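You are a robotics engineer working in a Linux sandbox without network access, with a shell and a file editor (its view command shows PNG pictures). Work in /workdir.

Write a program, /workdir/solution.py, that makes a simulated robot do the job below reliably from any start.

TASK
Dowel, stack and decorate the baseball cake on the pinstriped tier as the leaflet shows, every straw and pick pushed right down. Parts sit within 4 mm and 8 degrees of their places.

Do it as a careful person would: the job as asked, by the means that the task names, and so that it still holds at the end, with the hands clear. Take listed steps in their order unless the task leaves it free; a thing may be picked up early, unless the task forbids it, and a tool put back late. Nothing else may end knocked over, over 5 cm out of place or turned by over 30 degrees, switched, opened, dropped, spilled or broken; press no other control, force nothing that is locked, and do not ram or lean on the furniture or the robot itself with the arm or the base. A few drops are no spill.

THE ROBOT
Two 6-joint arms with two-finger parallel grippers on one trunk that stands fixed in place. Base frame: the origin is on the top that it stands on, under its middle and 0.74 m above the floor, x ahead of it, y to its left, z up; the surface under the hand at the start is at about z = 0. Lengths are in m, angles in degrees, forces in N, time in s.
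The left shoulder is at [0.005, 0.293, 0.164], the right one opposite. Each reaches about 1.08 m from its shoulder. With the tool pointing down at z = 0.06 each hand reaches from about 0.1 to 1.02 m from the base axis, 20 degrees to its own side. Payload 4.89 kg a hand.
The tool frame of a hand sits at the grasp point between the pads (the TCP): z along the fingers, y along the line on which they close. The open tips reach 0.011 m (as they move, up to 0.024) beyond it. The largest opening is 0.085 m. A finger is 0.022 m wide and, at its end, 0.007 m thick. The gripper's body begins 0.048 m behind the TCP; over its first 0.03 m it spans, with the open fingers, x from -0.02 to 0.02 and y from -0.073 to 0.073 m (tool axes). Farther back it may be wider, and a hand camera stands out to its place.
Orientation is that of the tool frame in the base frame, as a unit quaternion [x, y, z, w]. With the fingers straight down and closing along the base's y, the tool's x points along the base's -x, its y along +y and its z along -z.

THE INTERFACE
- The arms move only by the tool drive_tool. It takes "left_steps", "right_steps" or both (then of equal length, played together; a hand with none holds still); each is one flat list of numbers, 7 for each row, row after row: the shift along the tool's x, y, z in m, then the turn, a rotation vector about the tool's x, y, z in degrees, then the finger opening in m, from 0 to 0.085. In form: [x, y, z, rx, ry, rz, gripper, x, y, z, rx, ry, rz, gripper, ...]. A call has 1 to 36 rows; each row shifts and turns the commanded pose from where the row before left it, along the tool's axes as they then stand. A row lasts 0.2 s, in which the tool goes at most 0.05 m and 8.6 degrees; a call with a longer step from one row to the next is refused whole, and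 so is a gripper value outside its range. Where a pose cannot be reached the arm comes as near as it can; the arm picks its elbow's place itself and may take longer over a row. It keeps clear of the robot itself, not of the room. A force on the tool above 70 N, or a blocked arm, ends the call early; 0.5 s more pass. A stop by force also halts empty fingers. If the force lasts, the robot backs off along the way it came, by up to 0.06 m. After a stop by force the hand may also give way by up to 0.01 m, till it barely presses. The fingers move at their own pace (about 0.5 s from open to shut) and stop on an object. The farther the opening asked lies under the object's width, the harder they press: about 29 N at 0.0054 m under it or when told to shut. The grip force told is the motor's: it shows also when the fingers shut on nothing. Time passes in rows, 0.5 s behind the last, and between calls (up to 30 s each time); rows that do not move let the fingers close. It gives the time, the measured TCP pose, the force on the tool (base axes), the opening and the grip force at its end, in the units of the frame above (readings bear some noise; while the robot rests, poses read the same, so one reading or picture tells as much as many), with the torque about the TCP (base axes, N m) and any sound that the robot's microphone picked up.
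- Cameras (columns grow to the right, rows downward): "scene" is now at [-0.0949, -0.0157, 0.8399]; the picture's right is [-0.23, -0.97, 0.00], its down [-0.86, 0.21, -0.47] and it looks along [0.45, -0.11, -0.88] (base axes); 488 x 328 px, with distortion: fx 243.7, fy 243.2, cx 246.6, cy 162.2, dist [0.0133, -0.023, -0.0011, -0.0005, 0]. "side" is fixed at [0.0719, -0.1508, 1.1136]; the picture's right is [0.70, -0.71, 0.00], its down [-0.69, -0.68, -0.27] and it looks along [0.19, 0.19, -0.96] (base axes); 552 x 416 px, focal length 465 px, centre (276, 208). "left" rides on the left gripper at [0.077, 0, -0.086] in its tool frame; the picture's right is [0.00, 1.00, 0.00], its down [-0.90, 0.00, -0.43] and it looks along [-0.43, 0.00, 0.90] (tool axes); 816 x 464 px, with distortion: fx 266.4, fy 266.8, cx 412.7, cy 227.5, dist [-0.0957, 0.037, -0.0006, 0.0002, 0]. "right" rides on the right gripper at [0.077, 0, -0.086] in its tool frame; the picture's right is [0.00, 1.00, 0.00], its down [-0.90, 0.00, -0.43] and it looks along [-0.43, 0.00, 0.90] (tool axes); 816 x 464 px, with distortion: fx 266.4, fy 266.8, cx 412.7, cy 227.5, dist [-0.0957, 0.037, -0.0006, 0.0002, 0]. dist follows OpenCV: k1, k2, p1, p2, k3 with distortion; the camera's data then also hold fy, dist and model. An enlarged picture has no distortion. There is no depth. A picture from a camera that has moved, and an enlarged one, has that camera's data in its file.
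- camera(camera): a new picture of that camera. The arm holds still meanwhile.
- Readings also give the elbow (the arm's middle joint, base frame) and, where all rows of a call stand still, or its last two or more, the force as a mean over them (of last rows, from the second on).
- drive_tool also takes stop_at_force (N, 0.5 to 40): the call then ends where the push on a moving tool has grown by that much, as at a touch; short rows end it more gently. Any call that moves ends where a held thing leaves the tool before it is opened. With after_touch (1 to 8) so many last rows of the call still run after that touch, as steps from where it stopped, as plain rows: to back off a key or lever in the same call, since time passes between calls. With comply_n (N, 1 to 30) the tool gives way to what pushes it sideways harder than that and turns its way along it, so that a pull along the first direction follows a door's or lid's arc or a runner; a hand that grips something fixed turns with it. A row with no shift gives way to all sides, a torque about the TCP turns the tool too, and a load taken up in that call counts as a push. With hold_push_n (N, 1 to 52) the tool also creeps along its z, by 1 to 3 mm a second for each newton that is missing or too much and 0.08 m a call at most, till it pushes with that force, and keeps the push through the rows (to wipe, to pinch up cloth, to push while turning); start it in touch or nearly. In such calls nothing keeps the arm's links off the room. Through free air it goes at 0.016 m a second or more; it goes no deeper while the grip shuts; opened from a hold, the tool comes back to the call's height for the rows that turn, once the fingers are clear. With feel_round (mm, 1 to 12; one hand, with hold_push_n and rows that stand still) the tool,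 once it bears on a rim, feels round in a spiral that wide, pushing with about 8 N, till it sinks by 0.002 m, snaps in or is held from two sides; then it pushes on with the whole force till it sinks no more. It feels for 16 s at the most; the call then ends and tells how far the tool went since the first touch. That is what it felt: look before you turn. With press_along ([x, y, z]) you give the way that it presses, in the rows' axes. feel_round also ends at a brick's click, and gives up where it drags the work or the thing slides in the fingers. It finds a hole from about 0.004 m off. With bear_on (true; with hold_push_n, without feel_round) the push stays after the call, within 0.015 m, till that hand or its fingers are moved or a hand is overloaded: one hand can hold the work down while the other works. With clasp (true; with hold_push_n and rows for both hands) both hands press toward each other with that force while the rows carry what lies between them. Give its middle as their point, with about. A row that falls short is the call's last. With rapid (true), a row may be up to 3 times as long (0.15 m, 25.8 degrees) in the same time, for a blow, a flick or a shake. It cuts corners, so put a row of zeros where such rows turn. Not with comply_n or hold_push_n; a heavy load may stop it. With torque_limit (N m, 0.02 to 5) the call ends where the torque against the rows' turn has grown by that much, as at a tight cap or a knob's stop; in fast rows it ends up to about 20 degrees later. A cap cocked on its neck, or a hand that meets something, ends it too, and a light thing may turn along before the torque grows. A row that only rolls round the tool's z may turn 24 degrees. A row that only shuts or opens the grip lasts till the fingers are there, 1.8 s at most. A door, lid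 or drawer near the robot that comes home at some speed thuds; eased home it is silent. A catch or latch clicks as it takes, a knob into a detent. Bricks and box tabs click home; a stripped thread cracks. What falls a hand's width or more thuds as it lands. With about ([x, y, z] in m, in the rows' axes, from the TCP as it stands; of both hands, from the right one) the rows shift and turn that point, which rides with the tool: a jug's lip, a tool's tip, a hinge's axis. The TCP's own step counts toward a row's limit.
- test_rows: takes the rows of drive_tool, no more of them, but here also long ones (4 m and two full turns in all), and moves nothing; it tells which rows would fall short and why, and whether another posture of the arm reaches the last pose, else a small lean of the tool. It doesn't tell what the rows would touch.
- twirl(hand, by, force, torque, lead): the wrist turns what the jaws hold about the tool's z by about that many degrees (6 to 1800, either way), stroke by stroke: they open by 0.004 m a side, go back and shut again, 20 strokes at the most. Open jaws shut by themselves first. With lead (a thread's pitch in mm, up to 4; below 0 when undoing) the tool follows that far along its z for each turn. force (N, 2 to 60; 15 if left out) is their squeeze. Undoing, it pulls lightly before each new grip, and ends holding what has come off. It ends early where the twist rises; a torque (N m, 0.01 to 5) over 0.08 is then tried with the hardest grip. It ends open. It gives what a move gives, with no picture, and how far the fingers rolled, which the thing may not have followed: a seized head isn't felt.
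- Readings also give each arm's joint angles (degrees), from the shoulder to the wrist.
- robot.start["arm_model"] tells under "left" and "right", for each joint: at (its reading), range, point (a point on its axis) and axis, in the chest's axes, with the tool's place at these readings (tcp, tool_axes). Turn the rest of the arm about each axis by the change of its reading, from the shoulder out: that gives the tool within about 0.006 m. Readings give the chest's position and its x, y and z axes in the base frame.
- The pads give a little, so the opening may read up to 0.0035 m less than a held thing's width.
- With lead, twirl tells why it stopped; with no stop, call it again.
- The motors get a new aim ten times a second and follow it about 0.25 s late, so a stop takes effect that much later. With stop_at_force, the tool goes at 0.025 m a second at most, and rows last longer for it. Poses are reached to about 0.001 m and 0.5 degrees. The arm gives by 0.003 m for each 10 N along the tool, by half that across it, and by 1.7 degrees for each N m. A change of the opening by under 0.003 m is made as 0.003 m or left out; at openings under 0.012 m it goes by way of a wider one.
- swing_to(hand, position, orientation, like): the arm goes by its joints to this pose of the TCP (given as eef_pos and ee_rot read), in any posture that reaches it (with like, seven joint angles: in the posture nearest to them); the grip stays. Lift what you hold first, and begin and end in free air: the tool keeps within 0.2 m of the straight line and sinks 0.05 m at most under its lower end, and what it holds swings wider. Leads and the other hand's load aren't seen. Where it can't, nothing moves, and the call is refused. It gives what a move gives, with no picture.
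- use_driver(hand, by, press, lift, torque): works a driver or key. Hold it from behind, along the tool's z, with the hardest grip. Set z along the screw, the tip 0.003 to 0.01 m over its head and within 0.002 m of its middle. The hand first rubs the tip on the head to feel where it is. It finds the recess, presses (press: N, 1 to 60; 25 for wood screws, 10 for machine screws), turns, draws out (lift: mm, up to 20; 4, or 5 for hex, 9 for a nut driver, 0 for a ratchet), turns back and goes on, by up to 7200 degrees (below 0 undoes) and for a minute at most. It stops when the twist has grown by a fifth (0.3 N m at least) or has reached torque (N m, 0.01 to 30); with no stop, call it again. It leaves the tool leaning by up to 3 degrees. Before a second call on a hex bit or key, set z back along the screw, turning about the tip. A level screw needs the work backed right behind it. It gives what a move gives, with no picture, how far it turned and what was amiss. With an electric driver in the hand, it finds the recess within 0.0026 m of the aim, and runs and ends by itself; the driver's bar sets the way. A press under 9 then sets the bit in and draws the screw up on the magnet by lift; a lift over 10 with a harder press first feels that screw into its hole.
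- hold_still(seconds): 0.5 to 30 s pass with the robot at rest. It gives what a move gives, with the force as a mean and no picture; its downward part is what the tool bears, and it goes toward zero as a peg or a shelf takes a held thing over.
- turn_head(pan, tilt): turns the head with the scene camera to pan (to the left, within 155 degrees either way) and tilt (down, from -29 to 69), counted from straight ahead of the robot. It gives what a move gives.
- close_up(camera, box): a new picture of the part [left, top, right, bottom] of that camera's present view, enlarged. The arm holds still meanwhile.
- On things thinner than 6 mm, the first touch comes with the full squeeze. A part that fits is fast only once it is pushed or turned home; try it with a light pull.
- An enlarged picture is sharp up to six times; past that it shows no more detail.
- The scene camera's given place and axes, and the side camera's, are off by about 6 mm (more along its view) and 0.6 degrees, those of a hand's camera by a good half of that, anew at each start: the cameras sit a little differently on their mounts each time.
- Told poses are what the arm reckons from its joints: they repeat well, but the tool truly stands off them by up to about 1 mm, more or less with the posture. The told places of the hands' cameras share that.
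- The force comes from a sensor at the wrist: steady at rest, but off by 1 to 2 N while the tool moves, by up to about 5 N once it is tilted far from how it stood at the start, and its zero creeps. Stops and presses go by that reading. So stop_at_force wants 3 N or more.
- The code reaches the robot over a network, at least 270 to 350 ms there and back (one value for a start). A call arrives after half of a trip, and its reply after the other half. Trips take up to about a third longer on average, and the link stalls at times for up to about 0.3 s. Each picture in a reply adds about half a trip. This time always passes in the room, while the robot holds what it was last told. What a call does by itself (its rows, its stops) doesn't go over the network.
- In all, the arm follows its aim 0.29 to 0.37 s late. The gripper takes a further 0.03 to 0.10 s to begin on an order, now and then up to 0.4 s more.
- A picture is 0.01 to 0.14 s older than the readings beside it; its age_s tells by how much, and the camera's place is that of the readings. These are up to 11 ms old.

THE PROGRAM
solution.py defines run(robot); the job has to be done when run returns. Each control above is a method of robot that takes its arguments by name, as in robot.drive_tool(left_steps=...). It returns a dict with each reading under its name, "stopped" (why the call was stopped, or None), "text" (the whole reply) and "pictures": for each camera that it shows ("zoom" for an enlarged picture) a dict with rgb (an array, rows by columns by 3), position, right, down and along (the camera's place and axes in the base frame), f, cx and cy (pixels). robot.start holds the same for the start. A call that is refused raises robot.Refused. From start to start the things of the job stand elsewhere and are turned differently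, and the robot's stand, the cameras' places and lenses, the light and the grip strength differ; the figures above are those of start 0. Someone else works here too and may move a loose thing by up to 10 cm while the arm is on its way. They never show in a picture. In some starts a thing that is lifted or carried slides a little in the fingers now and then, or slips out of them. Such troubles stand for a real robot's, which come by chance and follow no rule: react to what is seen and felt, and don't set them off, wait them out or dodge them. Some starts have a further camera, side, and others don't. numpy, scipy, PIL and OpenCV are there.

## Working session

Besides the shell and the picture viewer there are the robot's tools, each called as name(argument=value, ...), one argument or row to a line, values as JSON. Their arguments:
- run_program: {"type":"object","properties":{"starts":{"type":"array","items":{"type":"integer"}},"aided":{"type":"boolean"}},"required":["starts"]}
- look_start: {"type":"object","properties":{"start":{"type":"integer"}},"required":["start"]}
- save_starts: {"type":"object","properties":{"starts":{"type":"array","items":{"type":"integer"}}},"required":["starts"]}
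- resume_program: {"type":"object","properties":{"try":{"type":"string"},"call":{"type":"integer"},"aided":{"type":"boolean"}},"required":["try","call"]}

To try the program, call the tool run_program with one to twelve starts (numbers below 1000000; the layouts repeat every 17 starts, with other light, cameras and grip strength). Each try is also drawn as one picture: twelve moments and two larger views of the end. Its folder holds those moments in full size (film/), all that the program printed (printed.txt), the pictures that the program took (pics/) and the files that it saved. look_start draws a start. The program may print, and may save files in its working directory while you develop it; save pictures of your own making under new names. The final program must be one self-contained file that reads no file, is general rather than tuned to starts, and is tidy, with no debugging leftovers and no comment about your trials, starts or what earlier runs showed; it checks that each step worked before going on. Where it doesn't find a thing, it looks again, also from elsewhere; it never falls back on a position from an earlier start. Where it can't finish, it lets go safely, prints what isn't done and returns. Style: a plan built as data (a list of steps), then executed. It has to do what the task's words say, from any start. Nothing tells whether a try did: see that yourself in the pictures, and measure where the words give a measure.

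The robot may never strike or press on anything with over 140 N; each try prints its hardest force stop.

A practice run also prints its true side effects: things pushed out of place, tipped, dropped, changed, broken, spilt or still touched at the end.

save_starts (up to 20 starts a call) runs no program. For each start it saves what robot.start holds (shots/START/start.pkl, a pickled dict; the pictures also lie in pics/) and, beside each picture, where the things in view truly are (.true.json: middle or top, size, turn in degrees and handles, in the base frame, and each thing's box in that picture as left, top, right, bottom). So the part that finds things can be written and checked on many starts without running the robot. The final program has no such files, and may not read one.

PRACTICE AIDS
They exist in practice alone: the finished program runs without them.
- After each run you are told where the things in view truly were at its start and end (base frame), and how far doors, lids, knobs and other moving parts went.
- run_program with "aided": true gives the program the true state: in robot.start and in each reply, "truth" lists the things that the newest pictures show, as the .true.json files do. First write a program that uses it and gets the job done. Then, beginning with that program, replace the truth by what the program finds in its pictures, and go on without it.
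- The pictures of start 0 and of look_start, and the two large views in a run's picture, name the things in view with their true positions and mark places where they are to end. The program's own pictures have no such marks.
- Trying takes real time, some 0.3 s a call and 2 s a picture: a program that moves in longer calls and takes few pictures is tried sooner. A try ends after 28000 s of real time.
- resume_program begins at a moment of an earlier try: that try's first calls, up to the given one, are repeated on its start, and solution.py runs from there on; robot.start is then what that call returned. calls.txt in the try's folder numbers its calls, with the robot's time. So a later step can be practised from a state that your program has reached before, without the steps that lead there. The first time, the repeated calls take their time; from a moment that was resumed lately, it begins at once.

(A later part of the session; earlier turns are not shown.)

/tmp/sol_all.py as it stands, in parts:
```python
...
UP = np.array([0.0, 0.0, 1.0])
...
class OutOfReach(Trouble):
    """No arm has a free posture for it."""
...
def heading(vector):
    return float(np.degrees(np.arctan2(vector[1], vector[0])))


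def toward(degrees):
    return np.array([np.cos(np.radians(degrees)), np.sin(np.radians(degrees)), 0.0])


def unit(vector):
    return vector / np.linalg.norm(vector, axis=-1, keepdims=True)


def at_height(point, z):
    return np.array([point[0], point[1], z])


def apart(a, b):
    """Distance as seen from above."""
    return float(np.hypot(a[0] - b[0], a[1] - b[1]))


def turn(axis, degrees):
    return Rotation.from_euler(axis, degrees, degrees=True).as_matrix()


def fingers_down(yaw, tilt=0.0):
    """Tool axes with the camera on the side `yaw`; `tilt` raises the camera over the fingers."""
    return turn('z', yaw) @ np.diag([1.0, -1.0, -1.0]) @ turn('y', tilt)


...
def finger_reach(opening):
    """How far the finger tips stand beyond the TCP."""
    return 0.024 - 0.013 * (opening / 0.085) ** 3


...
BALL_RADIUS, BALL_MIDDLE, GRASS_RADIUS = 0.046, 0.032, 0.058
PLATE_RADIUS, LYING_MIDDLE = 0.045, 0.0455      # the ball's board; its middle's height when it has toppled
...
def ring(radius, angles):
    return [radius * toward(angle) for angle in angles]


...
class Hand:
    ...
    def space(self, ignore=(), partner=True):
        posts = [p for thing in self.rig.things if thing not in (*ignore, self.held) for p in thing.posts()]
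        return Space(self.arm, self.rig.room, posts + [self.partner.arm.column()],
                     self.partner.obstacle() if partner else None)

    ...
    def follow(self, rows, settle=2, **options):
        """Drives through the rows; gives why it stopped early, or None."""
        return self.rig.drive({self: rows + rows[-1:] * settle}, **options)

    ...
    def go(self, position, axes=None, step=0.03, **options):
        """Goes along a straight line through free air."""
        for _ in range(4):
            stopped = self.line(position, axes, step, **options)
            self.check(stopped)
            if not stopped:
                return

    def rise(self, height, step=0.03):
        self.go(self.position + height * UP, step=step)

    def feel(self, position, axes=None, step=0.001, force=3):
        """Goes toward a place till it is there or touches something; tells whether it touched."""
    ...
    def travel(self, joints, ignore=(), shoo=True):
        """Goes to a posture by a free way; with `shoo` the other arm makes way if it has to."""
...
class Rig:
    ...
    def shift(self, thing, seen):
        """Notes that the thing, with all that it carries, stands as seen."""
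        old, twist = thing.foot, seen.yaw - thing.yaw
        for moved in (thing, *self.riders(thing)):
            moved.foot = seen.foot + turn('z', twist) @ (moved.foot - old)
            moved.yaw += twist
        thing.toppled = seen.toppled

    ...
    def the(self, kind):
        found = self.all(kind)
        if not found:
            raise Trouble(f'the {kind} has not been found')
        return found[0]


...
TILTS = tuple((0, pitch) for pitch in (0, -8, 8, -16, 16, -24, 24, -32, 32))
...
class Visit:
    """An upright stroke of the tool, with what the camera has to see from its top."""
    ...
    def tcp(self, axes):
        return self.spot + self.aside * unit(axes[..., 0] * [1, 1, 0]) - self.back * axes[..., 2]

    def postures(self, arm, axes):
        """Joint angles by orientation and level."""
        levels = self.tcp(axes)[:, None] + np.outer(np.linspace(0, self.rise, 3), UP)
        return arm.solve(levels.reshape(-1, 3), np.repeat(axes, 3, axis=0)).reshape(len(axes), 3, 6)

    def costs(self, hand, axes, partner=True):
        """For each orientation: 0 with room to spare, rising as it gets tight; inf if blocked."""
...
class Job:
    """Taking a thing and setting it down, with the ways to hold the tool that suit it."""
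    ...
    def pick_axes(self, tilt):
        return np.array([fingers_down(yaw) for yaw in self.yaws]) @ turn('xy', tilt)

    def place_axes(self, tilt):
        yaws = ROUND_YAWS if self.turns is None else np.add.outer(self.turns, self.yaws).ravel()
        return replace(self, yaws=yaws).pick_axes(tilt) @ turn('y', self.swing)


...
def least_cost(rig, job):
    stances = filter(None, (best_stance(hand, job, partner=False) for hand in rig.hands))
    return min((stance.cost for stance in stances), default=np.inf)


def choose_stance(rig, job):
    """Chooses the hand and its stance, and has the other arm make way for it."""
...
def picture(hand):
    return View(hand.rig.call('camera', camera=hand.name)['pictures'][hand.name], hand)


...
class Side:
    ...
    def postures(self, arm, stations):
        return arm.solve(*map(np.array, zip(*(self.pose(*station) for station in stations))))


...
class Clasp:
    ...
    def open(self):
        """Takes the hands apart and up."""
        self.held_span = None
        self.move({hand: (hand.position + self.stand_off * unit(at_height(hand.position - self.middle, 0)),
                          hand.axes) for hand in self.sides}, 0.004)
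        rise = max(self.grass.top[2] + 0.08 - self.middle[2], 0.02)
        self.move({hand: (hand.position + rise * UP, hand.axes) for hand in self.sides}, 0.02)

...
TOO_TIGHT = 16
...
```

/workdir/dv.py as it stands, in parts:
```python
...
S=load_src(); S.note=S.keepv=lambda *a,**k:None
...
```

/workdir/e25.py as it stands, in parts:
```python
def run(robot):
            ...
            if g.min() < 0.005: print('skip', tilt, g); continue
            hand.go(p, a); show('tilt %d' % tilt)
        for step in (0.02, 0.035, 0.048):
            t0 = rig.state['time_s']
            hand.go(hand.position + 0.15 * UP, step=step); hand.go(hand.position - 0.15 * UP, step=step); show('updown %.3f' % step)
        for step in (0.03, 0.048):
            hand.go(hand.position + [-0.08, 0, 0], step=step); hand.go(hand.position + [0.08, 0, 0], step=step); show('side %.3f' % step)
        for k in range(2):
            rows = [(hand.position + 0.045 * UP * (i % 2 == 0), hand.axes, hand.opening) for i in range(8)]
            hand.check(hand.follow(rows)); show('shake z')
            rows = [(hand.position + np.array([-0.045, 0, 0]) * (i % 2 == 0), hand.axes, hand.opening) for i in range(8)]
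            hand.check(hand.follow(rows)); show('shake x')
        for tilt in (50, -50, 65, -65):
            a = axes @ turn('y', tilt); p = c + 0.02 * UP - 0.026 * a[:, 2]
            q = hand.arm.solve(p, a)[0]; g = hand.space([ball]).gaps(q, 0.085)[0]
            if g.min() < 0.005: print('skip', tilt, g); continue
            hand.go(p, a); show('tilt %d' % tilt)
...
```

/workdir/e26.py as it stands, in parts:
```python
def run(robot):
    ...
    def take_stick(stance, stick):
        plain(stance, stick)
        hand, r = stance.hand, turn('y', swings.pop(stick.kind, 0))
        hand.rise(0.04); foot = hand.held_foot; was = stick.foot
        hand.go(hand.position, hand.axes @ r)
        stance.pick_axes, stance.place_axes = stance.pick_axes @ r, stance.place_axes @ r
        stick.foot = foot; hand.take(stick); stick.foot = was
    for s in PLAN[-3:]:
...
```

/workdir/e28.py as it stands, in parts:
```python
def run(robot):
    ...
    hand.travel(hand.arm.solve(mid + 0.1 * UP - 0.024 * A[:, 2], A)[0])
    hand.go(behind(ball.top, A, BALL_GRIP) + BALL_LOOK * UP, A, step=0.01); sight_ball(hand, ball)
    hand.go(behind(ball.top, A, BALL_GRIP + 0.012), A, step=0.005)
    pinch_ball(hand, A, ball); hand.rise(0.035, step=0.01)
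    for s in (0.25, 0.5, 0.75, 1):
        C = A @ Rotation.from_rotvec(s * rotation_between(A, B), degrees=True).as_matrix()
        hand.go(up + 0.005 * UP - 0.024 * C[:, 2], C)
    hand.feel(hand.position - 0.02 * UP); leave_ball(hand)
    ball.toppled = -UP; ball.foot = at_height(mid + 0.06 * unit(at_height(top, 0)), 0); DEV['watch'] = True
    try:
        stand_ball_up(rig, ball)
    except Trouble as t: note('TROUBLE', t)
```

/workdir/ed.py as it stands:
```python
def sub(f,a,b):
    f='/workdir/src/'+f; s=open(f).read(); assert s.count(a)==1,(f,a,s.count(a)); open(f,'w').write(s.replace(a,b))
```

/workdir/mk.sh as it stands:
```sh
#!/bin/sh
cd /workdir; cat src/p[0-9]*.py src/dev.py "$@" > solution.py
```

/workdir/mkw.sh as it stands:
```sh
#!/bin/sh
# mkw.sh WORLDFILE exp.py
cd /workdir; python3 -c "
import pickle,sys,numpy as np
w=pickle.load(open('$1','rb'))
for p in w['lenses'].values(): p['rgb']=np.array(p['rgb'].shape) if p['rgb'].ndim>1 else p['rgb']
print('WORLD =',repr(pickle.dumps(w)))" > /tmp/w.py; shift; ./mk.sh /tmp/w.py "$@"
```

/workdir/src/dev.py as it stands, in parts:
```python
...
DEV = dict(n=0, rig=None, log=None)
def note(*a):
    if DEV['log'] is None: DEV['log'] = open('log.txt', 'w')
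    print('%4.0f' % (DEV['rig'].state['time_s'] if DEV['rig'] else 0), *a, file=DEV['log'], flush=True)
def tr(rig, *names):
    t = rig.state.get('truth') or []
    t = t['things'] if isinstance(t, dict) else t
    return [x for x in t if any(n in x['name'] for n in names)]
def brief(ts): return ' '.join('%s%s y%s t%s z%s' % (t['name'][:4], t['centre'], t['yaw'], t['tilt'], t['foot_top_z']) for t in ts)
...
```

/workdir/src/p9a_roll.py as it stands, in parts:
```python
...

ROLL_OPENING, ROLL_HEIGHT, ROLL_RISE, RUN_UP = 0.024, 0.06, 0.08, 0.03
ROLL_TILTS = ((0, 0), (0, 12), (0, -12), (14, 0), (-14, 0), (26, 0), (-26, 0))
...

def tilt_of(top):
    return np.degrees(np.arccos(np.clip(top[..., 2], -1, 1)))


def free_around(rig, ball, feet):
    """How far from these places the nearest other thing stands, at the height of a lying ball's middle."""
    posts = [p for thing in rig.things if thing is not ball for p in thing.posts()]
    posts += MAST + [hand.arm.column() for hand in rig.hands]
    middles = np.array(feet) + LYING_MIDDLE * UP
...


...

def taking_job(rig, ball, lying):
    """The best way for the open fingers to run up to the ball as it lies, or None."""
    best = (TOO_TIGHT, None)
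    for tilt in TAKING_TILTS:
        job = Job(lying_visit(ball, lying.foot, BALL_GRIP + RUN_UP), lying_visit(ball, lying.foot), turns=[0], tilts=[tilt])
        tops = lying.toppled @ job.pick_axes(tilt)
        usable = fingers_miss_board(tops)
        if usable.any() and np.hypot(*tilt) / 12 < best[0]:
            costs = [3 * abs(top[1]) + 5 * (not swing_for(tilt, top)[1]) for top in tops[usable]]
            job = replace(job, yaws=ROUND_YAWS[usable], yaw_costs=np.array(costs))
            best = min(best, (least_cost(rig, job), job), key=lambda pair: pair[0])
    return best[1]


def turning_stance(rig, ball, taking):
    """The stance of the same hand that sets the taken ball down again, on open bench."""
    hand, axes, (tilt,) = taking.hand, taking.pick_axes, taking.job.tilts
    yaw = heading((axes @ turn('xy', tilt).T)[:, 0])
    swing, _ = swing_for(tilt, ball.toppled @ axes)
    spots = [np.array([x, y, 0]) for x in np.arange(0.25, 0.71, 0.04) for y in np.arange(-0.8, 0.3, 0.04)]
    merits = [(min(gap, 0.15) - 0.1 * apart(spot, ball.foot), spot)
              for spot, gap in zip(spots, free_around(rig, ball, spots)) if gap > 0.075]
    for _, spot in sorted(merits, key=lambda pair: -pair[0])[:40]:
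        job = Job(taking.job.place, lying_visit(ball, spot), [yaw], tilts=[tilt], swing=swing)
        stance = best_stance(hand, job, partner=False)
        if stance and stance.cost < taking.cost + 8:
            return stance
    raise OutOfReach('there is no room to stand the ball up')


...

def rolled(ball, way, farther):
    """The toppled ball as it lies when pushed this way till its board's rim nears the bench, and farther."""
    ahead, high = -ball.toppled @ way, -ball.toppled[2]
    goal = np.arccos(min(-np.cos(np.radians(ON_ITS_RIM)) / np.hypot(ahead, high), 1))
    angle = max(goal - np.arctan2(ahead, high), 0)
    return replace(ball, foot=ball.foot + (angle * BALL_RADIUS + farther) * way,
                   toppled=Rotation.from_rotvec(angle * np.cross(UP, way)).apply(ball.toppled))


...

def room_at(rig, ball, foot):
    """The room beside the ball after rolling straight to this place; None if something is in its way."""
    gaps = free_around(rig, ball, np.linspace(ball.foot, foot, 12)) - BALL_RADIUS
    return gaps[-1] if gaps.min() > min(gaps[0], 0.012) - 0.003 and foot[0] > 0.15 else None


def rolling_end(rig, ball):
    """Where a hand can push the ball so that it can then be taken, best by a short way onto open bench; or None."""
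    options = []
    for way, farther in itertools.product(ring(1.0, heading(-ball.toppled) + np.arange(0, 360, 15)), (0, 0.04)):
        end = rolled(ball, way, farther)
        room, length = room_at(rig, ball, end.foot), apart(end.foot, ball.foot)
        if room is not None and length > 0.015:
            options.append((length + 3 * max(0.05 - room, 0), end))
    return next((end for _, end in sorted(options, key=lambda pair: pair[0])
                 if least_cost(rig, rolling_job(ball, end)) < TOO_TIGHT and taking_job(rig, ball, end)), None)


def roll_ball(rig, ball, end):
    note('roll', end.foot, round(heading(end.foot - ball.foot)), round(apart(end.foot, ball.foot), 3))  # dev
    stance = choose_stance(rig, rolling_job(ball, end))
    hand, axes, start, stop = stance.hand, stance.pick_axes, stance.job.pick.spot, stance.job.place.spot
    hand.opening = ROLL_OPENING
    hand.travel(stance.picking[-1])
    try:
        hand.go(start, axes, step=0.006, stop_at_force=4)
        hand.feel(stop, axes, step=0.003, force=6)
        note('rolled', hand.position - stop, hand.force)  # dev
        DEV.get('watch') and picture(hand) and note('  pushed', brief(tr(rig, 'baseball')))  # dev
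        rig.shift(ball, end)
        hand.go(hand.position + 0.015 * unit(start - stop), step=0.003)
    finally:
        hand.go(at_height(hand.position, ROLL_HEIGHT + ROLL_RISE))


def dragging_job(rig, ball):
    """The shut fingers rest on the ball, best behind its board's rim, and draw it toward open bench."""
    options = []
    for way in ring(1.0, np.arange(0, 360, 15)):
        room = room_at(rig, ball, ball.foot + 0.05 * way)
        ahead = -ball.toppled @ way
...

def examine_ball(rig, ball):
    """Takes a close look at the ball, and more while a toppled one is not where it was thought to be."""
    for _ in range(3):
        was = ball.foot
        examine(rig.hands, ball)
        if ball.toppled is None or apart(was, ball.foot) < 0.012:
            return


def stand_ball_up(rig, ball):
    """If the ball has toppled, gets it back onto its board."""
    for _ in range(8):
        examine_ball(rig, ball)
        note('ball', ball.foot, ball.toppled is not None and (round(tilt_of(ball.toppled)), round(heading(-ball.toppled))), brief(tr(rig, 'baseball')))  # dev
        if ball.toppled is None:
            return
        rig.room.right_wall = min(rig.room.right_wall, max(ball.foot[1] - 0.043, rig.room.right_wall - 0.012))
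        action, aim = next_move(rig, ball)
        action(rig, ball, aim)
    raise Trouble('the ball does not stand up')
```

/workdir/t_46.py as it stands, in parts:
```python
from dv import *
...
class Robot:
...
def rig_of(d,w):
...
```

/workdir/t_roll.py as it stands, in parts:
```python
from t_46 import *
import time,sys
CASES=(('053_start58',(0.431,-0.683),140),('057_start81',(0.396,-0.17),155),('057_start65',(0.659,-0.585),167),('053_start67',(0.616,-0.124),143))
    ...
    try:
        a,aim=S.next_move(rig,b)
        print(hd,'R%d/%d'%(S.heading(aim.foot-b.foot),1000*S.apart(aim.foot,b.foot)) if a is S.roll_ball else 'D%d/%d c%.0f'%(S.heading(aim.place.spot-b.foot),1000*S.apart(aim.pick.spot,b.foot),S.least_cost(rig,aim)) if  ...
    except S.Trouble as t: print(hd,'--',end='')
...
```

```bash
cd /workdir; cp src/p9a_roll.py p9a_old2.py; python3 - <<'EOF'
from ed import sub
s=open('src/p9a_roll.py').read()
a=s.index('ROLL_OPENING, ROLL_HEIGHT'); b=s.index('def tilt_of')
s=s[:a]+'''LOW_RISE, RUN_UP, RIDING_PUSH = 0.08, 0.03, 3.0
TAKING_TILTS = TILTS + ((14, 0), (-14, 0), (0, 42))
HOOK_OPENING, HOOK_LEAN, HOOK_TILTS = 0.024, 58, ((0, 28), (0, 38), (10, 30), (-10, 30), (20, 34), (-20, 34))
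DRAG_OPENING, DRAG_HEIGHT = 0.002, 0.08
DRAG_TILTS = ((0, 0), (0, 10), (0, -10), (12, 0), (-12, 0), (0, 20), (0, -20), (0, 30), (0, 40))
# Tilts of the ball: it rests on its side; it rights itself.
ON_ITS_SIDE, RIGHTING = 106, 38


'''+s[b:]
s=s.replace('ROLL_RISE','LOW_RISE')
a=s.index('def rolled'); b=s.index('def examine_ball')
s=s[:a]+'''def room_at(rig, ball, foot):
    """The room beside the ball after rolling straight to this place; -inf if something is in its way."""
    gaps = free_around(rig, ball, np.linspace(ball.foot, foot, 12)) - BALL_RADIUS
    return gaps[-1] if gaps.min() > min(gaps[0], 0.012) - 0.003 and foot[0] > 0.15 else -np.inf


def rim_track(ball, way):
    """Where the hindmost point of the board's rim goes when the ball rolls this way and tips up, and where it ends."""
    tilts = np.radians(np.arange(np.degrees(np.arctan2(-ball.toppled @ way, ball.toppled[2])) % 360, RIGHTING, -1.5))
    sine, cosine = np.sin(tilts)[:, None], np.cos(tilts)[:, None]
    heights = np.maximum(LYING_MIDDLE, (BALL_MIDDLE * cosine + PLATE_RADIUS * sine) * (cosine > 0))
    middles = ball.foot + heights * UP + (np.cumsum(heights)[:, None] - heights[0]) * np.radians(1.5) * way
    rims = middles + 0.0434 * (cosine * way + sine * UP) + 0.027 * (sine * way - cosine * UP)
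    return rims, at_height(middles[-1], 0) + 0.029 * way


def hooked(rim, axes):
    """The TCP's place when the lower sides of the finger tips lie on this point of the rim."""
    return rim + 0.011 * axes[..., 0] + (0.005 - finger_reach(HOOK_OPENING)) * axes[..., 2]


def hooking_job(rig, ball):
    """The fingers lean over the board's rim from behind; they will roll the ball onto its board and over."""
    options = []
    for way in ring(1.0, heading(-ball.toppled) + np.arange(0, 360, 12)):
        askew = abs(np.cross(UP, way) @ ball.toppled)
        if askew < 0.42 and -ball.toppled @ way > -0.3:
            rims, end = rim_track(ball, way)
            options.append((5 * askew + 100 * max(0.05 - room_at(rig, ball, end), 0), way, rims))
    best = (TOO_TIGHT, None)
    for (cost, way, rims), tilt in itertools.product(sorted(options, key=lambda option: option[0]), HOOK_TILTS):
        if cost < best[0]:
            job = Job(None, None, [heading(-way)], [0], [tilt], cost + abs(tilt[0]) / 5, HOOK_LEAN - tilt[1])
            job.pick, job.place = (Visit(hooked(rim, axes[0]), LOW_RISE, HOOK_OPENING, [], [ball])
                                   for rim, axes in ((rims[0], job.pick_axes(tilt)), (rims[-1], job.place_axes(tilt))))
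            best = min(best, (least_cost(rig, job), job), key=lambda pair: pair[0])
    return best[1]


def ride_ball(hand, places, axes):
    """Goes down onto the ball and along these poses with a light downward push, while it stays under the fingers."""
    if not hand.feel(places[0] + 0.03 * UP, axes[0], step=0.005):
        hand.feel(places[0] - 0.003 * UP, axes[0])
    note('touch', ((hand.position - places[0]) * 1000).round(1), hand.force)  # dev
    level = places[0][2]
    for part in np.array_split(np.arange(len(places)), len(places) // 16):
        sunk = level - hand.position[2]
        if sunk > 0.013:
            break
        stopped = hand.follow([(places[i] - sunk * UP, axes[i], hand.opening) for i in part], settle=0,
                              hold_push_n=RIDING_PUSH, bear_on=True, press_along=(-hand.axes[2]).round(4).tolist())
        level = places[part[-1]][2]
        DEV.get('watch') and picture(hand) and note('  part', stopped, ((hand.position - places[part[-1]]) * 1000).round(1), hand.force, brief(tr(hand.rig, 'baseball')))  # dev
        if stopped:
            break
    hand.go(hand.position - 0.03 * hand.axes[:, 2], step=0.003)
    hand.rise(0.06, step=0.01)


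def hook_ball(rig, ball, job):
    stance = choose_stance(rig, job)
    hand, way = stance.hand, -toward(job.yaws[0])
    rims, end = rim_track(ball, way)
    note('hook', round(heading(way)), job.tilts, end)  # dev
    shares = np.clip(1 - np.arange(len(rims))[::-1] / 28, 0, 1)
    axes = np.array([stance.pick_axes @ turn('y', share * job.swing) for share in shares])
    hand.opening = HOOK_OPENING
    hand.travel(stance.picking[-1])
    ride_ball(hand, hooked(rims, axes), axes)
    rig.shift(ball, replace(ball, foot=end, toppled=None))


def dragging_job(rig, ball):
    """The shut fingers rest on the ball, best behind its board's rim, and will draw it toward open bench."""
    options = []
    for way in ring(1.0, np.arange(0, 360, 15)):
        room, ahead = room_at(rig, ball, ball.foot + 0.05 * way), -ball.toppled @ way
        hook = PLATE_RADIUS * np.sqrt(1 - ahead ** 2) - (BALL_MIDDLE - 0.005) * ahead + 0.014
        strokes = [(0.018, 0.058, 0.02), (0.005, 0.058, 0.03)]
        if 0.018 < hook < 0.06 and ball.toppled[2] < -0.5:
            strokes.append((hook, 0.075 - 0.046 * np.arcsin(ahead) - 0.011, 0.0))
        options += [(cost - room, -lag * way, reach * way) for lag, reach, cost in strokes if np.isfinite(room)]
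    for _, *ends in sorted(options, key=lambda option: option[0]):
        job = Job(*(Visit(ball.foot + end + DRAG_HEIGHT * UP, LOW_RISE, DRAG_OPENING, [], [ball], back=finger_reach(0))
                    for end in ends), turns=[0], tilts=DRAG_TILTS)
        if least_cost(rig, job) < TOO_TIGHT:
            return job
    raise OutOfReach('the ball lies where it cannot be stood up')


def drag_ball(rig, ball, job):
    stance = choose_stance(rig, job)
    hand, axes = stance.hand, stance.pick_axes
    note('drag', round(heading(job.place.spot - job.pick.spot)), round(apart(job.pick.spot, ball.foot), 3), round(apart(job.place.spot, ball.foot), 3), axes[:, 2])  # dev
    hand.opening = DRAG_OPENING
    hand.travel(stance.picking[-1])
    ride_ball(hand, np.linspace(job.pick.tcp(axes), job.place.tcp(axes), 48), [axes] * 48)
    ball.foot = ball.foot + 0.03 * unit(job.place.spot - job.pick.spot)


def next_move(rig, ball):
    """What brings the toppled ball nearer to standing, as (action, job); the surest means come first."""
    job = tilt_of(ball.toppled) < ON_ITS_SIDE + 14 and taking_job(rig, ball)
    if job and not DEV.get('hook'):
        return turn_ball_over, job
    job = hooking_job(rig, ball)
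    return (hook_ball, job) if job else (drag_ball, dragging_job(rig, ball))


'''+s[b:]
s=s.replace('taking_job(rig, ball, lying)','taking_job(rig, ball)').replace('lying.foot','ball.foot').replace('lying.toppled','ball.toppled').replace('to the ball as it lies','to the toppled ball')
s=s.replace('''action, aim = next_move(rig, ball)
        action(rig, ball, aim)''','''action, job = next_move(rig, ball)
        action(rig, ball, job)''')
open('src/p9a_roll.py','w').write(s)
s=open('t_roll.py').read()
s=s.replace("'R%d/%d'%(S.heading(aim.foot-b.foot),1000*S.apart(aim.foot,b.foot)) if a is S.roll_ball","'H%d%s c%.0f'%(aim.yaws[0]+180,aim.tilts[0],S.least_cost(rig,aim)) if a is S.hook_ball").replace("import time,sys","import time,sys; S.DEV={}")
s=s.replace("143))","143),('053_start58',(0.55,-0.52),154))")
open('t_roll.py','w').write(s)
EOF
./mk.sh; python3 t_roll.py;  sed -i "s/DEV\['watch'\] = True/DEV['watch'] = DEV['hook'] = True/; s/+ 260/+ 190/" e28.py; ./mkw.sh runs/053_start58/w_short_straw_3.world e28.py
```

```text
053_start58 (0.431, -0.683)
   140: 0 D30/18 c5 2s | 60 D30/18 c5 2s | 120 D30/18 c5 1s | 180 D30/18 c5 1s | 240 D30/18 c5 1s | 300 D30/18 c5 1s | 
   106: 0 D30/18 c5 1s | 60 H48(0, 38) c8 0s | 120 D30/18 c5 1s | 180 D30/18 c5 1s | 240 D30/18 c5 1s | 300 D30/18 c5 1s | 
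057_start81 (0.396, -0.17)
   155: 0 D-90/59 c0 1s | 60 D-90/17 c0 0s | 120 D-90/17 c0 0s | 180 D-90/59 c0 0s | 240 D-90/45 c0 1s | 300 D-90/45 c0 1s | 
   106: 0 T(0, 0) c5 1s | 60 T(0, 32) c4 1s | 120 T(0, 16) c1 0s | 180 T(0, 16) c1 0s | 240 T(0, 32) c9 1s | 300 T(0, 16) c4 1s | 
057_start65 (0.659, -0.585)
   167: 0 D105/18 c4 2s | 60 D105/18 c4 2s | 120 D105/18 c4 2s | 180 D105/18 c4 2s | 240 D105/18 c4 1s | 300 D105/18 c4 1s | 
   106: 0 D105/18 c4 1s | 60 D105/18 c4 1s | 120 H120(0, 38) c4 1s | 180 D105/18 c4 1s | 240 D105/18 c4 1s | 300 T(0, -32) c3 0s | 
053_start67 (0.616, -0.124)
   143: 0 D-105/5 c15 4s | 60 D-105/5 c15 3s | 120 D-105/5 c15 3s | 180 D-105/5 c15 5s | 240 D-105/5 c15 4s | 300 D-105/5 c15 4s | 
   106: 0 D-105/5 c15 2s | 60 T(0, 42) c5 1s | 120 T(0, 42) c5 0s | 180 D-105/5 c15 3s | 240 D-105/5 c15 3s | 300 D-105/5 c15 3s | 
053_start58 (0.55, -0.52)
   154: 0 D60/51 c0 1s | 60 D59/42 c0 1s | 120 D60/51 c0 1s | 180 D59/17 c0 1s | 240 D-45/55 c0 1s | 300 D-45/43 c0 1s | 
   106: 0 T(0, -16) c1 0s | 60 T(0, 16) c2 0s | 120 T(0, 16) c5 0s | 180 T(0, 16) c1 0s | 240 T(0, 16) c2 0s | 300 T(0, -16) c1 0s | 
```

resume_program(
  try="053_start58",
  call=232,
  aided=true,
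)

```text
start 58: the program ran to its end; ended at 717 s after 43 calls; force stops 0; side effects: none; picture: runs/072_start58/film.png
truly, at the start (base frame, m): pinstriped tier middle [0.352, -0.223, 0.054], turned -90.0 degrees; grass tier middle [0.442, 0.009, 0.031], turned -87.0 degrees; baseball tier middle [0.517, -0.555, 0.039], turned -144.0 degrees; long dowel straw middle [0.238, -0.054, 0.067], turned 86.0 degrees; long dowel straw middle [0.291, 0.034, 0.067], turned 86.0 degrees; long dowel straw middle [0.288, -0.011, 0.067], turned 86.0 degrees; long dowel straw middle [0.284, -0.057, 0.067], turned 86.0 degrees; short dowel straw middle [0.249, 0.084, 0.049], turned 86.0 degrees; short dowel straw middle [0.245, 0.038, 0.049], turned 86.0 degrees; short dowel straw middle [0.242, -0.008, 0.049], turned 86.0 degrees; centre rod middle [0.295, 0.08, 0.099], turned 86.0 degrees; bat candle middle [0.331, -0.486, 0.063], turned 95.0 degrees; bat candle middle [0.335, -0.532, 0.063], turned 95.0 degrees; bat candle middle [0.339, -0.578, 0.063], turned 95.0 degrees; bat candle middle [0.343, -0.624, 0.063], turned 95.0 degrees; bat candle middle [0.381, -0.528, 0.063], turned 95.0 degrees
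truly, at the end (base frame, m): pinstriped tier middle [0.352, -0.223, 0.054], turned -90.0 degrees; grass tier middle [0.352, -0.222, 0.138], turned -91.0 degrees; baseball tier middle [0.492, -0.44, 0.039], turned -15.0 degrees; short dowel straw middle [0.383, -0.223, 0.14], turned 123.0 degrees; short dowel straw middle [0.336, -0.249, 0.14], turned 83.0 degrees; centre rod middle [0.351, -0.223, 0.106], turned 66.0 degrees; bat candle middle [0.331, -0.486, 0.063], turned 95.0 degrees; bat candle middle [0.335, -0.532, 0.063], turned 95.0 degrees; bat candle middle [0.381, -0.528, 0.063], turned 95.0 degrees; pennant middle [0.375, -0.454, 0.072], turned 95.0 degrees; pennant middle [0.391, -0.648, 0.072], turned -85.0 degrees; topper holder middle [0.36, -0.553, 0.02], turned -85.0 degrees; cake leaflet middle [0.632, -0.07, 0.133], turned -90.0 degrees
```

```bash
cd /workdir; for d in runs/072*; do echo $d; grep -v "measure" $d/log.txt | cut -c1-200; cat $d/printed.txt | tail -3; done
```

```text
runs/072_start58
 594 topple 0.012289869427680969 [-0.9513 -0.1677  0.2588]
 604 ball [-0.9  0.6  0. ]
 623 pinch [ -0.1  -0.1 -21.3] 0.08 18.2
 651 lying 0.54 0.1 [ 0.4543 -0.5497  0.0455] [-0.4388 -0.2172 -0.8719]
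 657 lying 0.51 0.09 [ 0.4542 -0.5499  0.0455] [-0.4164 -0.2365 -0.8779]
 657 ball [ 0.4542 -0.5499  0.    ] (151, 30) base[0.45, -0.55, 0.04] y-37.0 t153 z[-0.025, 0.104]
 657 stance right 5.5 28
 657 hook 78 [(0, 28)] [ 0.4825 -0.421   0.    ]
 682 touch [0.2 0.1 1.4] [-0.3  0.3  1.2]
 686   part None [ 0.3  0.2 -6.3] [ 0.2 -0.1  2.1] base[0.456, -0.531, 0.041] y-41.0 t130 z[-0.024, 0.105]
 691   part None [ 0.2  1.3 -4.6] [-0.3  0.4  4.2] base[0.462, -0.512, 0.042] y-41.0 t105 z[-0.018, 0.103]
 696   part None [-0.1 -1.3 -1.9] [-1.1 -0.1  1.2] base[0.468, -0.499, 0.045] y-37.0 t86 z[-0.012, 0.103]
 701   part None [ 0.4  0.8 -0. ] [-0.6 -0.1  2.8] base[0.473, -0.477, 0.056] y-30.0 t64 z[-0.016, 0.129]
 706   part None [0.  0.4 6.3] [-0.2  0.4  2.1] base[0.483, -0.453, 0.057] y-18.0 t39 z[-0.014, 0.128]
 716 ball [ 0.4931 -0.44    0.    ] False base[0.492, -0.44, 0.039] y-15.0 t0 z[0.0, 0.078]
```

```bash
cd /workdir; cat > t_hook.py <<'EOF'
from t_46 import *
S.DEV={}
rig=rig_of('runs/053_start58','w_short_straw_3'); b=rig.the('ball'); print(rig.room)
for pos in ((0.55,-0.52),(0.6,-0.65),(0.5,-0.4)):
  b.foot=np.array([*pos,0]); print(pos)
  for hd in range(0,360,30):
    b.toppled=-np.sin(np.radians(154))*S.toward(hd)+np.cos(np.radians(154))*S.UP; way=S.toward(hd)
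    rims,end=S.rim_track(b,way); out='%4d room %.3f '%(hd,S.room_at(rig,b,end))
    for h in rig.hands[1:]:
      for rim,p in ((rims[0],28),(rims[-1],58),(rims[-1],48)):
        A=S.fingers_down(hd+180,p); v=S.Visit(S.hooked(rim,A),0.08,0.024,[],[b]); J=v.postures(h.arm,A[None])[0]
        g=h.space([b],False).gaps(J,0.024).min(0); out+=' | %5.1f %s q6 %4.0f'%(v.costs(h,A[None],False)[0],(g[:4]*1000).round().astype(int),J[0,5])
    print(out)
EOF
python3 t_hook.py
```

```text
Room(right_wall=np.float64(-0.716615466883765), leaflet_foot=np.float64(0.5337333333333334), leaflet_end=np.float64(-0.2947010874635517), neighbour=np.float64(0.14114185522932626))
(0.55, -0.52)
   0 room 0.021  |   0.0 [151  97  47  55] q6  -21 |   inf [-1000 -1000 -1000 -1000] q6   -8 |   inf [ 162   47 -195 -201] q6  -11
  30 room 0.038  |   0.0 [162 103  65  68] q6  -46 |   inf [ 162   48 -175 -180] q6  -19 |   inf [ 162   70 -150 -154] q6  -25
  60 room 0.069  |   0.0 [162 108  91  86] q6  -76 |   inf [ 162  107 -117 -116] q6  -35 |   inf [162 121 -81 -83] q6  -44
  90 room 0.052  |   0.0 [162 110  91  86] q6 -110 |   inf [162 141  23 -16] q6  -64 |   inf [162 143  38  -4] q6  -73
 120 room 0.053  |   0.0 [160 107  94  86] q6 -144 |   inf [162 142 -41 -34] q6 -118 |   inf [162 145 -19 -13] q6 -119
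 150 room -inf  |   inf [-1000 -1000 -1000 -1000] q6  nan |   inf [-1000 -1000 -1000 -1000] q6  nan |   inf [-1000 -1000 -1000 -1000] q6  nan
 180 room -inf  |   0.0 [122  95  73  86] q6  151 |   inf [-1000 -1000 -1000 -1000] q6  nan |   inf [-1000 -1000 -1000 -1000] q6  nan
 210 room -inf  |   0.0 [112  92  45  86] q6  116 |   inf [128  94 -40 -38] q6   53 |   inf [115  88 -26 -23] q6   66
 240 room 0.019  |   0.0 [110  91  17  70] q6   82 |   inf [  98   92 -172 -178] q6   34 |   inf [  94   90 -148 -151] q6   43
 270 room 0.023  |   inf [114  90  -2  58] q6   51 |   inf [  89   76 -253 -229] q6   20 |   inf [  89   79 -217 -198] q6   26
 300 room 0.040  |   inf [124  90  -4  70] q6   25 |   inf [ 102   61 -242 -178] q6   10 |   inf [ 103   66 -210 -151] q6   13
 330 room 0.038  |   0.0 [137  92  15  68] q6    2 |   inf [-1000 -1000 -1000 -1000] q6    1 |   inf [ 134   59 -150 -154] q6    1
(0.6, -0.65)
   0 room -inf  |   inf [124  81 -60  -8] q6  -29 |   inf [-1000 -1000 -1000 -1000] q6  nan |   inf [-1000 -1000 -1000 -1000] q6  nan
  30 room -inf  |   inf [132  85 -22   2] q6  -56 |   inf [ 162   24 -225 -230] q6  -26 |   inf [ 162   48 -201 -204] q6  -32
  60 room 0.034  |   inf [136  89   8  -6] q6  -88 |   inf [162  88 -92 -91] q6  -47 |   inf [162  97 -78 -75] q6  -56
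  90 room 0.098  |   inf [133  89  21  -8] q6 -122 |   inf [162 120 -22 -15] q6  -90 |   inf [162 119  -6   0] q6  -95
 120 room 0.076  |   inf [123  88  15  -6] q6 -155 |   inf [162 106 -28  28] q6 -146 |   inf [162 110  -2  46] q6 -143
 150 room 0.026  |   inf [-1000 -1000 -1000 -1000] q6  nan |   inf [-1000 -1000 -1000 -1000] q6  nan |   inf [-1000 -1000 -1000 -1000] q6  nan
 180 room 0.010  |   inf [101  84 -30  -8] q6  141 |   inf [123  95  12 -17] q6  108 |   inf [108  89  12 -21] q6  113
 210 room -inf  |   inf [ 97  83 -61 -25] q6  107 |   inf [ 117  101 -170 -168] q6   58 |   inf [ 109   96 -156 -153] q6   69
 240 room -inf  |   inf [ 97  82 -92 -60] q6   73 |   inf [  98   34 -302 -308] q6   34 |   inf [  95   66 -278 -281] q6   42
 270 room -inf  |   inf [ 100   80 -113  -72] q6   44 |   inf [  89   -8 -377 -359] q6   19 |   inf [  89   23 -340 -328] q6   24
 300 room -inf  |   inf [ 106   79 -114  -60] q6   18 |   inf [-1000 -1000 -1000 -1000] q6  nan |   inf [-1000 -1000 -1000 -1000] q6  nan
 330 room -inf  |   inf [115  79 -94 -25] q6   -5 |   inf [-1000 -1000 -1000 -1000] q6  nan |   inf [-1000 -1000 -1000 -1000] q6  nan
(0.5, -0.4)
   0 room 0.059  |   0.0 [162 118  56  61] q6  -11 |   inf [ 162   47 -173 -181] q6   -4 |   inf [ 162   70 -145 -151] q6   -6
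  30 room -inf  |   0.0 [162 126  53  52] q6  -35 |   inf [ 162   68 -125 -130] q6  -14 |   inf [ 162   91 -100 -104] q6  -18
  60 room -inf  |   0.0 [162 134  81  60] q6  -62 |   inf [162 125 -95 -87] q6  -26 |   inf [162 135 -66 -69] q6  -33
  90 room -inf  |   0.0 [162 139  99  62] q6  -94 |   inf [162 140  67 -12] q6  -45 |   inf [162 142  71 -12] q6  -55
 120 room -inf  |   0.0 [162 137  76  52] q6 -129 |   inf [162 145 -13 -50] q6  -83 |   inf [162 146  11 -53] q6  -90
 150 room -inf  |   0.8 [162 128  71  57] q6 -163 |   inf [-1000 -1000 -1000 -1000] q6  nan |   inf [-1000 -1000 -1000 -1000] q6  nan
 180 room -inf  |   0.8 [162 117  89  57] q6  163 |   inf [-1000 -1000 -1000 -1000] q6  nan |   inf [-1000 -1000 -1000 -1000] q6  nan
 210 room -inf  |   0.0 [145 110 107  56] q6  128 |   inf [-1000 -1000 -1000 -1000] q6  nan |   inf [-1000 -1000 -1000 -1000] q6  nan
 240 room -inf  |   0.0 [137 106 108  59] q6   93 |   inf [ 99  89 -52 -58] q6   33 |   inf [ 94  86 -28 -31] q6   43
 270 room 0.040  |   0.0 [141 105  92  56] q6   61 |   inf [  90   81 -140 -109] q6   23 |   inf [  91   82 -105  -78] q6   29
 300 room 0.104  |   0.0 [154 107  93  59] q6   34 |   inf [ 112   71 -133  -58] q6   13 |   inf [ 114   75 -102  -31] q6   17
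 330 room 0.088  |   0.0 [162 111  90  59] q6   11 |   inf [ 155   64 -124 -130] q6    4 |   inf [ 156   75 -100 -104] q6    6
```

```bash
cd /workdir; python3 - <<'EOF'
from ed import sub
sub('p9a_roll.py','''HOOK_OPENING, HOOK_LEAN, HOOK_TILTS = 0.024, 58, ((0, 28), (0, 38), (10, 30), (-10, 30), (20, 34), (-20, 34))''',
'''HOOK_OPENING = 0.024
HOOK_TILTS = [(aside, side * lean) for aside, lean in ((0, 28), (0, 38), (0, 18), (12, 26), (-12, 26), (22, 22), (-22, 22))
              for side in (1, -1)]''')
sub('p9a_roll.py','''    return rim + 0.011 * axes[..., 0] + (0.005 - finger_reach(HOOK_OPENING)) * axes[..., 2]''','''    return rim + 0.011 * np.sign(axes[2, 0]) * axes[:, 0] + (0.005 - finger_reach(HOOK_OPENING)) * axes[:, 2]''')
s=open('src/p9a_roll.py').read()
a=s.index('def hooking_job'); b=s.index('def ride_ball')
s=s[:a]+'''def hooking_job(rig, ball):
    """The fingers lean over the board's rim from behind; they will roll the ball onto its board and over."""
    options = []
    for way in ring(1.0, heading(-ball.toppled) + np.arange(0, 360, 12)):
        askew = abs(np.cross(UP, way) @ ball.toppled)
        if askew < 0.45 and -ball.toppled @ way > -0.3:
            rims, end = rim_track(ball, way)
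            cost = 5 * askew + 100 * max(0.05 - room_at(rig, ball, end), 0)
            options += [(cost + abs(tilt[0]) / 5 + max(28 - abs(tilt[1]), 0) / 3, way, rims, tilt) for tilt in HOOK_TILTS]
    best = (TOO_TIGHT, None)
    for cost, way, rims, tilt in sorted(options, key=lambda option: option[0]):
        if cost + 2 < best[0]:
            yaw = heading(-np.sign(tilt[1]) * way)
            job = Job(*(Visit(place, LOW_RISE, HOOK_OPENING, [], [ball])
                        for place in hooked(rims[[0, -1]], fingers_down(yaw) @ turn('xy', tilt))), [yaw], [0], [tilt], cost)
            best = min(best, (least_cost(rig, job), job), key=lambda pair: pair[0])
    return best[1]


'''+s[b:]
a=s.index('def hook_ball'); b=s.index('def dragging_job')
s=s[:a]+'''def hook_ball(rig, ball, job):
    stance = choose_stance(rig, job)
    rims, end = rim_track(ball, unit(at_height(job.place.spot - job.pick.spot, 0)))
    note('hook', round(heading(end - ball.foot)), job.tilts, end)  # dev
    ride_ball(stance, hooked(rims, stance.pick_axes))
    rig.shift(ball, replace(ball, foot=end, toppled=None))


'''+s[b:]
s=s.replace('''def ride_ball(hand, places, axes):
    """Goes down onto the ball and along these poses with a light downward push, while it stays under the fingers."""
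    if not hand.feel(places[0] + 0.03 * UP, axes[0], step=0.005):
        hand.feel(places[0] - 0.003 * UP, axes[0])''','''def ride_ball(stance, places):
    """Goes down onto the ball and along these places with a light downward push, while it stays under the fingers."""
    hand, axes = stance.hand, stance.pick_axes
    hand.opening = stance.job.pick.opening
    hand.travel(stance.picking[-1])
    if not hand.feel(places[0] + 0.03 * UP, axes, step=0.005):
        hand.feel(places[0] - 0.003 * UP, axes)''').replace('axes[i], hand.opening','axes, hand.opening')
s=s.replace('''    hand, axes = stance.hand, stance.pick_axes
    note('drag',''','''    axes = stance.pick_axes
    note('drag',''').replace('''    hand.opening = DRAG_OPENING
    hand.travel(stance.picking[-1])
    ride_ball(hand, np.linspace(job.pick.tcp(axes), job.place.tcp(axes), 48), [axes] * 48)''','''    ride_ball(stance, np.linspace(job.pick.tcp(axes), job.place.tcp(axes), 48))''')
open('src/p9a_roll.py','w').write(s)
s=open('t_roll.py').read()
s=s.replace("aim.yaws[0]+180","S.heading(aim.place.spot-aim.pick.spot)")
open('t_roll.py','w').write(s)
EOF
./mk.sh; python3 t_roll.py; ./mkw.sh runs/053_start58/w_short_straw_3.world e28.py
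```

```text
053_start58 (0.431, -0.683)
   140: 0 D30/18 c5 2s | 60 D30/18 c5 1s | 120 D30/18 c5 1s | 180 D30/18 c5 1s | 240 D30/18 c5 0s | 300 D30/18 c5 1s | 
   106: 0 H24(12, 26) c10 1s | 60 H36(0, 38) c7 1s | 120 D30/18 c5 1s | 180 D30/18 c5 1s | 240 D30/18 c5 1s | 300 D30/18 c5 1s | 
057_start81 (0.396, -0.17)
   155: 0 H-59(12, 26) c13 2s | 60 D-90/17 c0 1s | 120 D-90/17 c0 0s | 180 D-90/59 c0 2s | 240 H-96(0, 28) c8 1s | 300 H-60(0, 28) c5 0s | 
   106: 0 T(0, 0) c5 1s | 60 T(0, 32) c4 1s | 120 T(0, 16) c1 0s | 180 T(0, 16) c1 0s | 240 T(0, 32) c9 1s | 300 T(0, 16) c4 0s | 
057_start65 (0.659, -0.585)
   167: 0 D105/18 c4 2s | 60 D105/18 c4 3s | 120 D105/18 c4 4s | 180 D105/18 c4 3s | 240 D105/18 c4 3s | 300 D105/18 c4 2s | 
   106: 0 D105/18 c4 1s | 60 D105/18 c4 1s | 120 H119(0, -38) c3 1s | 180 H155(22, -22) c14 1s | 240 D105/18 c4 1s | 300 T(0, -32) c3 0s | 
053_start67 (0.616, -0.124)
   143: 0 D-105/5 c15 3s | 60 D-105/5 c15 3s | 120 D-105/5 c15 3s | 180 D-105/5 c15 5s | 240 D-105/5 c15 6s | 300 D-105/5 c15 6s | 
   106: 0 D-105/5 c15 3s | 60 T(0, 42) c5 0s | 120 T(0, 42) c5 0s | 180 D-105/5 c15 3s | 240 H-107(0, -28) c11 2s | 300 H-83(22, -22) c13 1s | 
053_start58 (0.55, -0.52)
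   154: 0 H108(0, 28) c7 1s | 60 H96(0, -28) c4 1s | 120 H120(0, 28) c3 0s | 180 H119(0, 28) c5 0s | 240 H108(0, 28) c7 1s | 300 D-45/43 c0 3s | 
   106: 0 T(0, -16) c1 0s | 60 T(0, 16) c2 0s | 120 T(0, 16) c5 0s | 180 T(0, 16) c1 0s | 240 T(0, 16) c2 0s | 300 T(0, -16) c1 0s | 
```

resume_program(
  try="053_start58",
  call=232,
  aided=true,
)

```text
start 58: the program crashed; ended at 788 s after 60 calls; force stops 0; side effects: none; picture: runs/073_start58/film.png
truly, at the start (base frame, m): pinstriped tier middle [0.352, -0.223, 0.054], turned -90.0 degrees; grass tier middle [0.442, 0.009, 0.031], turned -87.0 degrees; baseball tier middle [0.517, -0.555, 0.039], turned -144.0 degrees; long dowel straw middle [0.238, -0.054, 0.067], turned 86.0 degrees; long dowel straw middle [0.291, 0.034, 0.067], turned 86.0 degrees; long dowel straw middle [0.288, -0.011, 0.067], turned 86.0 degrees; long dowel straw middle [0.284, -0.057, 0.067], turned 86.0 degrees; short dowel straw middle [0.249, 0.084, 0.049], turned 86.0 degrees; short dowel straw middle [0.245, 0.038, 0.049], turned 86.0 degrees; short dowel straw middle [0.242, -0.008, 0.049], turned 86.0 degrees; centre rod middle [0.295, 0.08, 0.099], turned 86.0 degrees; bat candle middle [0.331, -0.486, 0.063], turned 95.0 degrees; bat candle middle [0.335, -0.532, 0.063], turned 95.0 degrees; bat candle middle [0.339, -0.578, 0.063], turned 95.0 degrees; bat candle middle [0.343, -0.624, 0.063], turned 95.0 degrees; bat candle middle [0.381, -0.528, 0.063], turned 95.0 degrees
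truly, at the end (base frame, m): pinstriped tier middle [0.352, -0.223, 0.054], turned -90.0 degrees; grass tier middle [0.352, -0.222, 0.138], turned -91.0 degrees; baseball tier middle [0.454, -0.557, 0.04], turned -31.0 degrees; short dowel straw middle [0.383, -0.223, 0.14], turned 123.0 degrees; short dowel straw middle [0.336, -0.195, 0.14], turned 100.0 degrees; short dowel straw middle [0.336, -0.249, 0.14], turned 83.0 degrees; centre rod middle [0.351, -0.223, 0.106], turned 66.0 degrees; bat candle middle [0.331, -0.486, 0.063], turned 95.0 degrees; bat candle middle [0.334, -0.532, 0.063], turned 95.0 degrees; bat candle middle [0.338, -0.578, 0.063], turned 95.0 degrees; bat candle middle [0.342, -0.624, 0.063], turned 95.0 degrees; bat candle middle [0.38, -0.528, 0.063], turned 95.0 degrees; pennant middle [0.374, -0.455, 0.072], turned 95.0 degrees; pennant middle [0.389, -0.648, 0.072], turned -85.0 degrees; star topper middle [0.382, -0.575, 0.061], turned -85.0 degrees; dowel holder middle [0.266, 0.013, 0.02], turned -94.0 degrees
Traceback (most recent call last):
  File "solution.py", line 2994, in run
    stand_ball_up(rig, ball)
    ~~~~~~~~~~~~~^^^^^^^^^^^
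  File "solution.py", line 2745, in stand_ball_up
    examine_ball(rig, ball)
    ~~~~~~~~~~~~^^^^^^^^^^^
  File "solution.py", line 2737, in examine_ball
    examine(rig.hands, ball)
    ~~~~~~~^^^^^^^^^^^^^^^^^
  File "solution.py", line 1675, in examine
    relocate(hand.rig, thing, hand, ruled_out)
    ~~~~~~~~^^^^^^^^^^^^^^^^^^^^^^^^^^^^^^^^^^
  File "solution.py", line 1629, in relocate
    for reach, view in zip((0.2, 0.2, 0.3, 0.3, 0.4, 0.4, 0.4, 0.4), views):
                       ~~~^^^^^^^^^^^^^^^^^^^^^^^^^^^^^^^^^^^^^^^^^^^^^^^^^
  File "solution.py", line 1545, in other_viewpoints
    hand = go_and_look(rig.hands, spot, 0.42, ignore=rig.things)
  File "solution.py", line 951, in go_and_look
    hand.travel(joints)
    ~~~~~~~~~~~^^^^^^^^
  File "solution.py", line 571, in travel
    self.check(self.follow(self.along(path)))
               ~~~~~~~~~~~^^^^^^^^^^^^^^^^^^
  File "solution.py", line 522, in follow
    return self.rig.drive({self: rows + rows[-1:] * settle}, **options)
           ~~~~~~~~~~~~~~^^^^^^^^^^^^^^^^^^^^^^^^^^^^^^^^^^^^^^^^^^^^^^
  File "solution.py", line 647, in drive
    stopped = self.call('drive_tool', **chunk, **options)['stopped']
              ~~~~~~~~~^^^^^^^^^^^^^^^^^^^^^^^^^^^^^^^^^^
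  File "solution.py", line 632, in call
    assert self.state['time_s'] < DEV.get('limit', 2400), 'time limit'  # dev
           ^^^^^^^^^^^^^^^^^^^^^^^^^^^^^^^^^^^^^^^^^^^^^
AssertionError: time limit
```

```bash
cd /workdir; for d in runs/073*; do echo $d; grep -v "measure" $d/log.txt | cut -c1-200; cat $d/printed.txt | tail -3; done
```

```text
runs/073_start58
 594 topple 0.012289869427680969 [-0.9513 -0.1677  0.2588]
 604 ball [-1.1  0.6  0. ]
 623 pinch [ -0.1  -0.1 -19.2] 0.0808 17.9
 652 lying 0.4 0.23 [ 0.4733 -0.5577  0.0455] [-0.762  -0.0447 -0.646 ]
 657 lying 0.39 0.24 [ 0.473  -0.5581  0.0455] [-0.7706 -0.0528 -0.6351]
 657 ball [ 0.473  -0.5581  0.    ] (129, 4) base[0.467, -0.558, 0.041] y-44.0 t128 z[-0.034, 0.117]
 657 stance right 5.3 18
 657 hook 4 [(0, 18)] [ 0.5796 -0.5508  0.    ]
 679 touch [-0.2 -0.5 -1.7] [1.  0.7 0.8]
 684   part None [ 0.5  0.9 -2.5] [0.8 0.5 4. ] base[0.489, -0.556, 0.044] y-74.0 t98 z[-0.025, 0.114]
 690   part None [-0.8  0.1  2. ] [0.8 0.1 1.8] base[0.512, -0.555, 0.052] y-108.0 t75 z[-0.021, 0.125]
 696   part None [ 1.  -0.7 10.7] [1.7 0.6 1.5] base[0.531, -0.554, 0.057] y-128.0 t55 z[-0.018, 0.133]
 706 lying 0.23 -0.08 [ 0.7279 -0.3647  0.0455] [ 0.1599  0.1521 -0.9753]
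 715 lying 0.26 0.16 [ 0.4697 -0.1343  0.0455] [0.7028 0.6738 0.2282]
 723 lying 0.1 0.16 [ 0.4331 -0.166   0.0455] [-0.5793 -0.7676 -0.2742]
 723 lying 0.23 -0.04 [0.4204 0.1077 0.0455] [-0.2266  0.1269 -0.9657]
 723 lying 0.22 -0.04 [0.3845 0.1627 0.0455] [-0.4021  0.6015 -0.6903]
 738 lying 0.12 0.02 [0.1565 0.2117 0.0455] [-0.4614 -0.0334 -0.8866]
 738 lying 0.26 -0.01 [0.4521 0.1361 0.0455] [ 0.4204  0.6671 -0.6149]
 747 lying 0.25 0.22 [ 0.508  -0.0404  0.0455] [0.9933 0.1078 0.0415]
 747 lying 0.21 0.35 [0.5193 0.0158 0.0455] [ 0.1468 -0.9602  0.2377]
 747 lying 0.23 0.02 [ 0.353  -0.0578  0.0455] [-0.9469 -0.321   0.0167]
 759 lying 0.12 0.14 [ 0.5582 -0.0115  0.0455] [ 0.9924 -0.0764 -0.0963]
 770 lying 0.17 0.15 [0.3419 0.1259 0.0455] [-0.8968 -0.442  -0.0194]
 780 lying 0.18 -0.0 [0.3109 0.1098 0.0455] [-0.188   0.143  -0.9717]
    assert self.state['time_s'] < DEV.get('limit', 2400), 'time limit'  # dev
           ^^^^^^^^^^^^^^^^^^^^^^^^^^^^^^^^^^^^^^^^^^^^^
AssertionError: time limit
```

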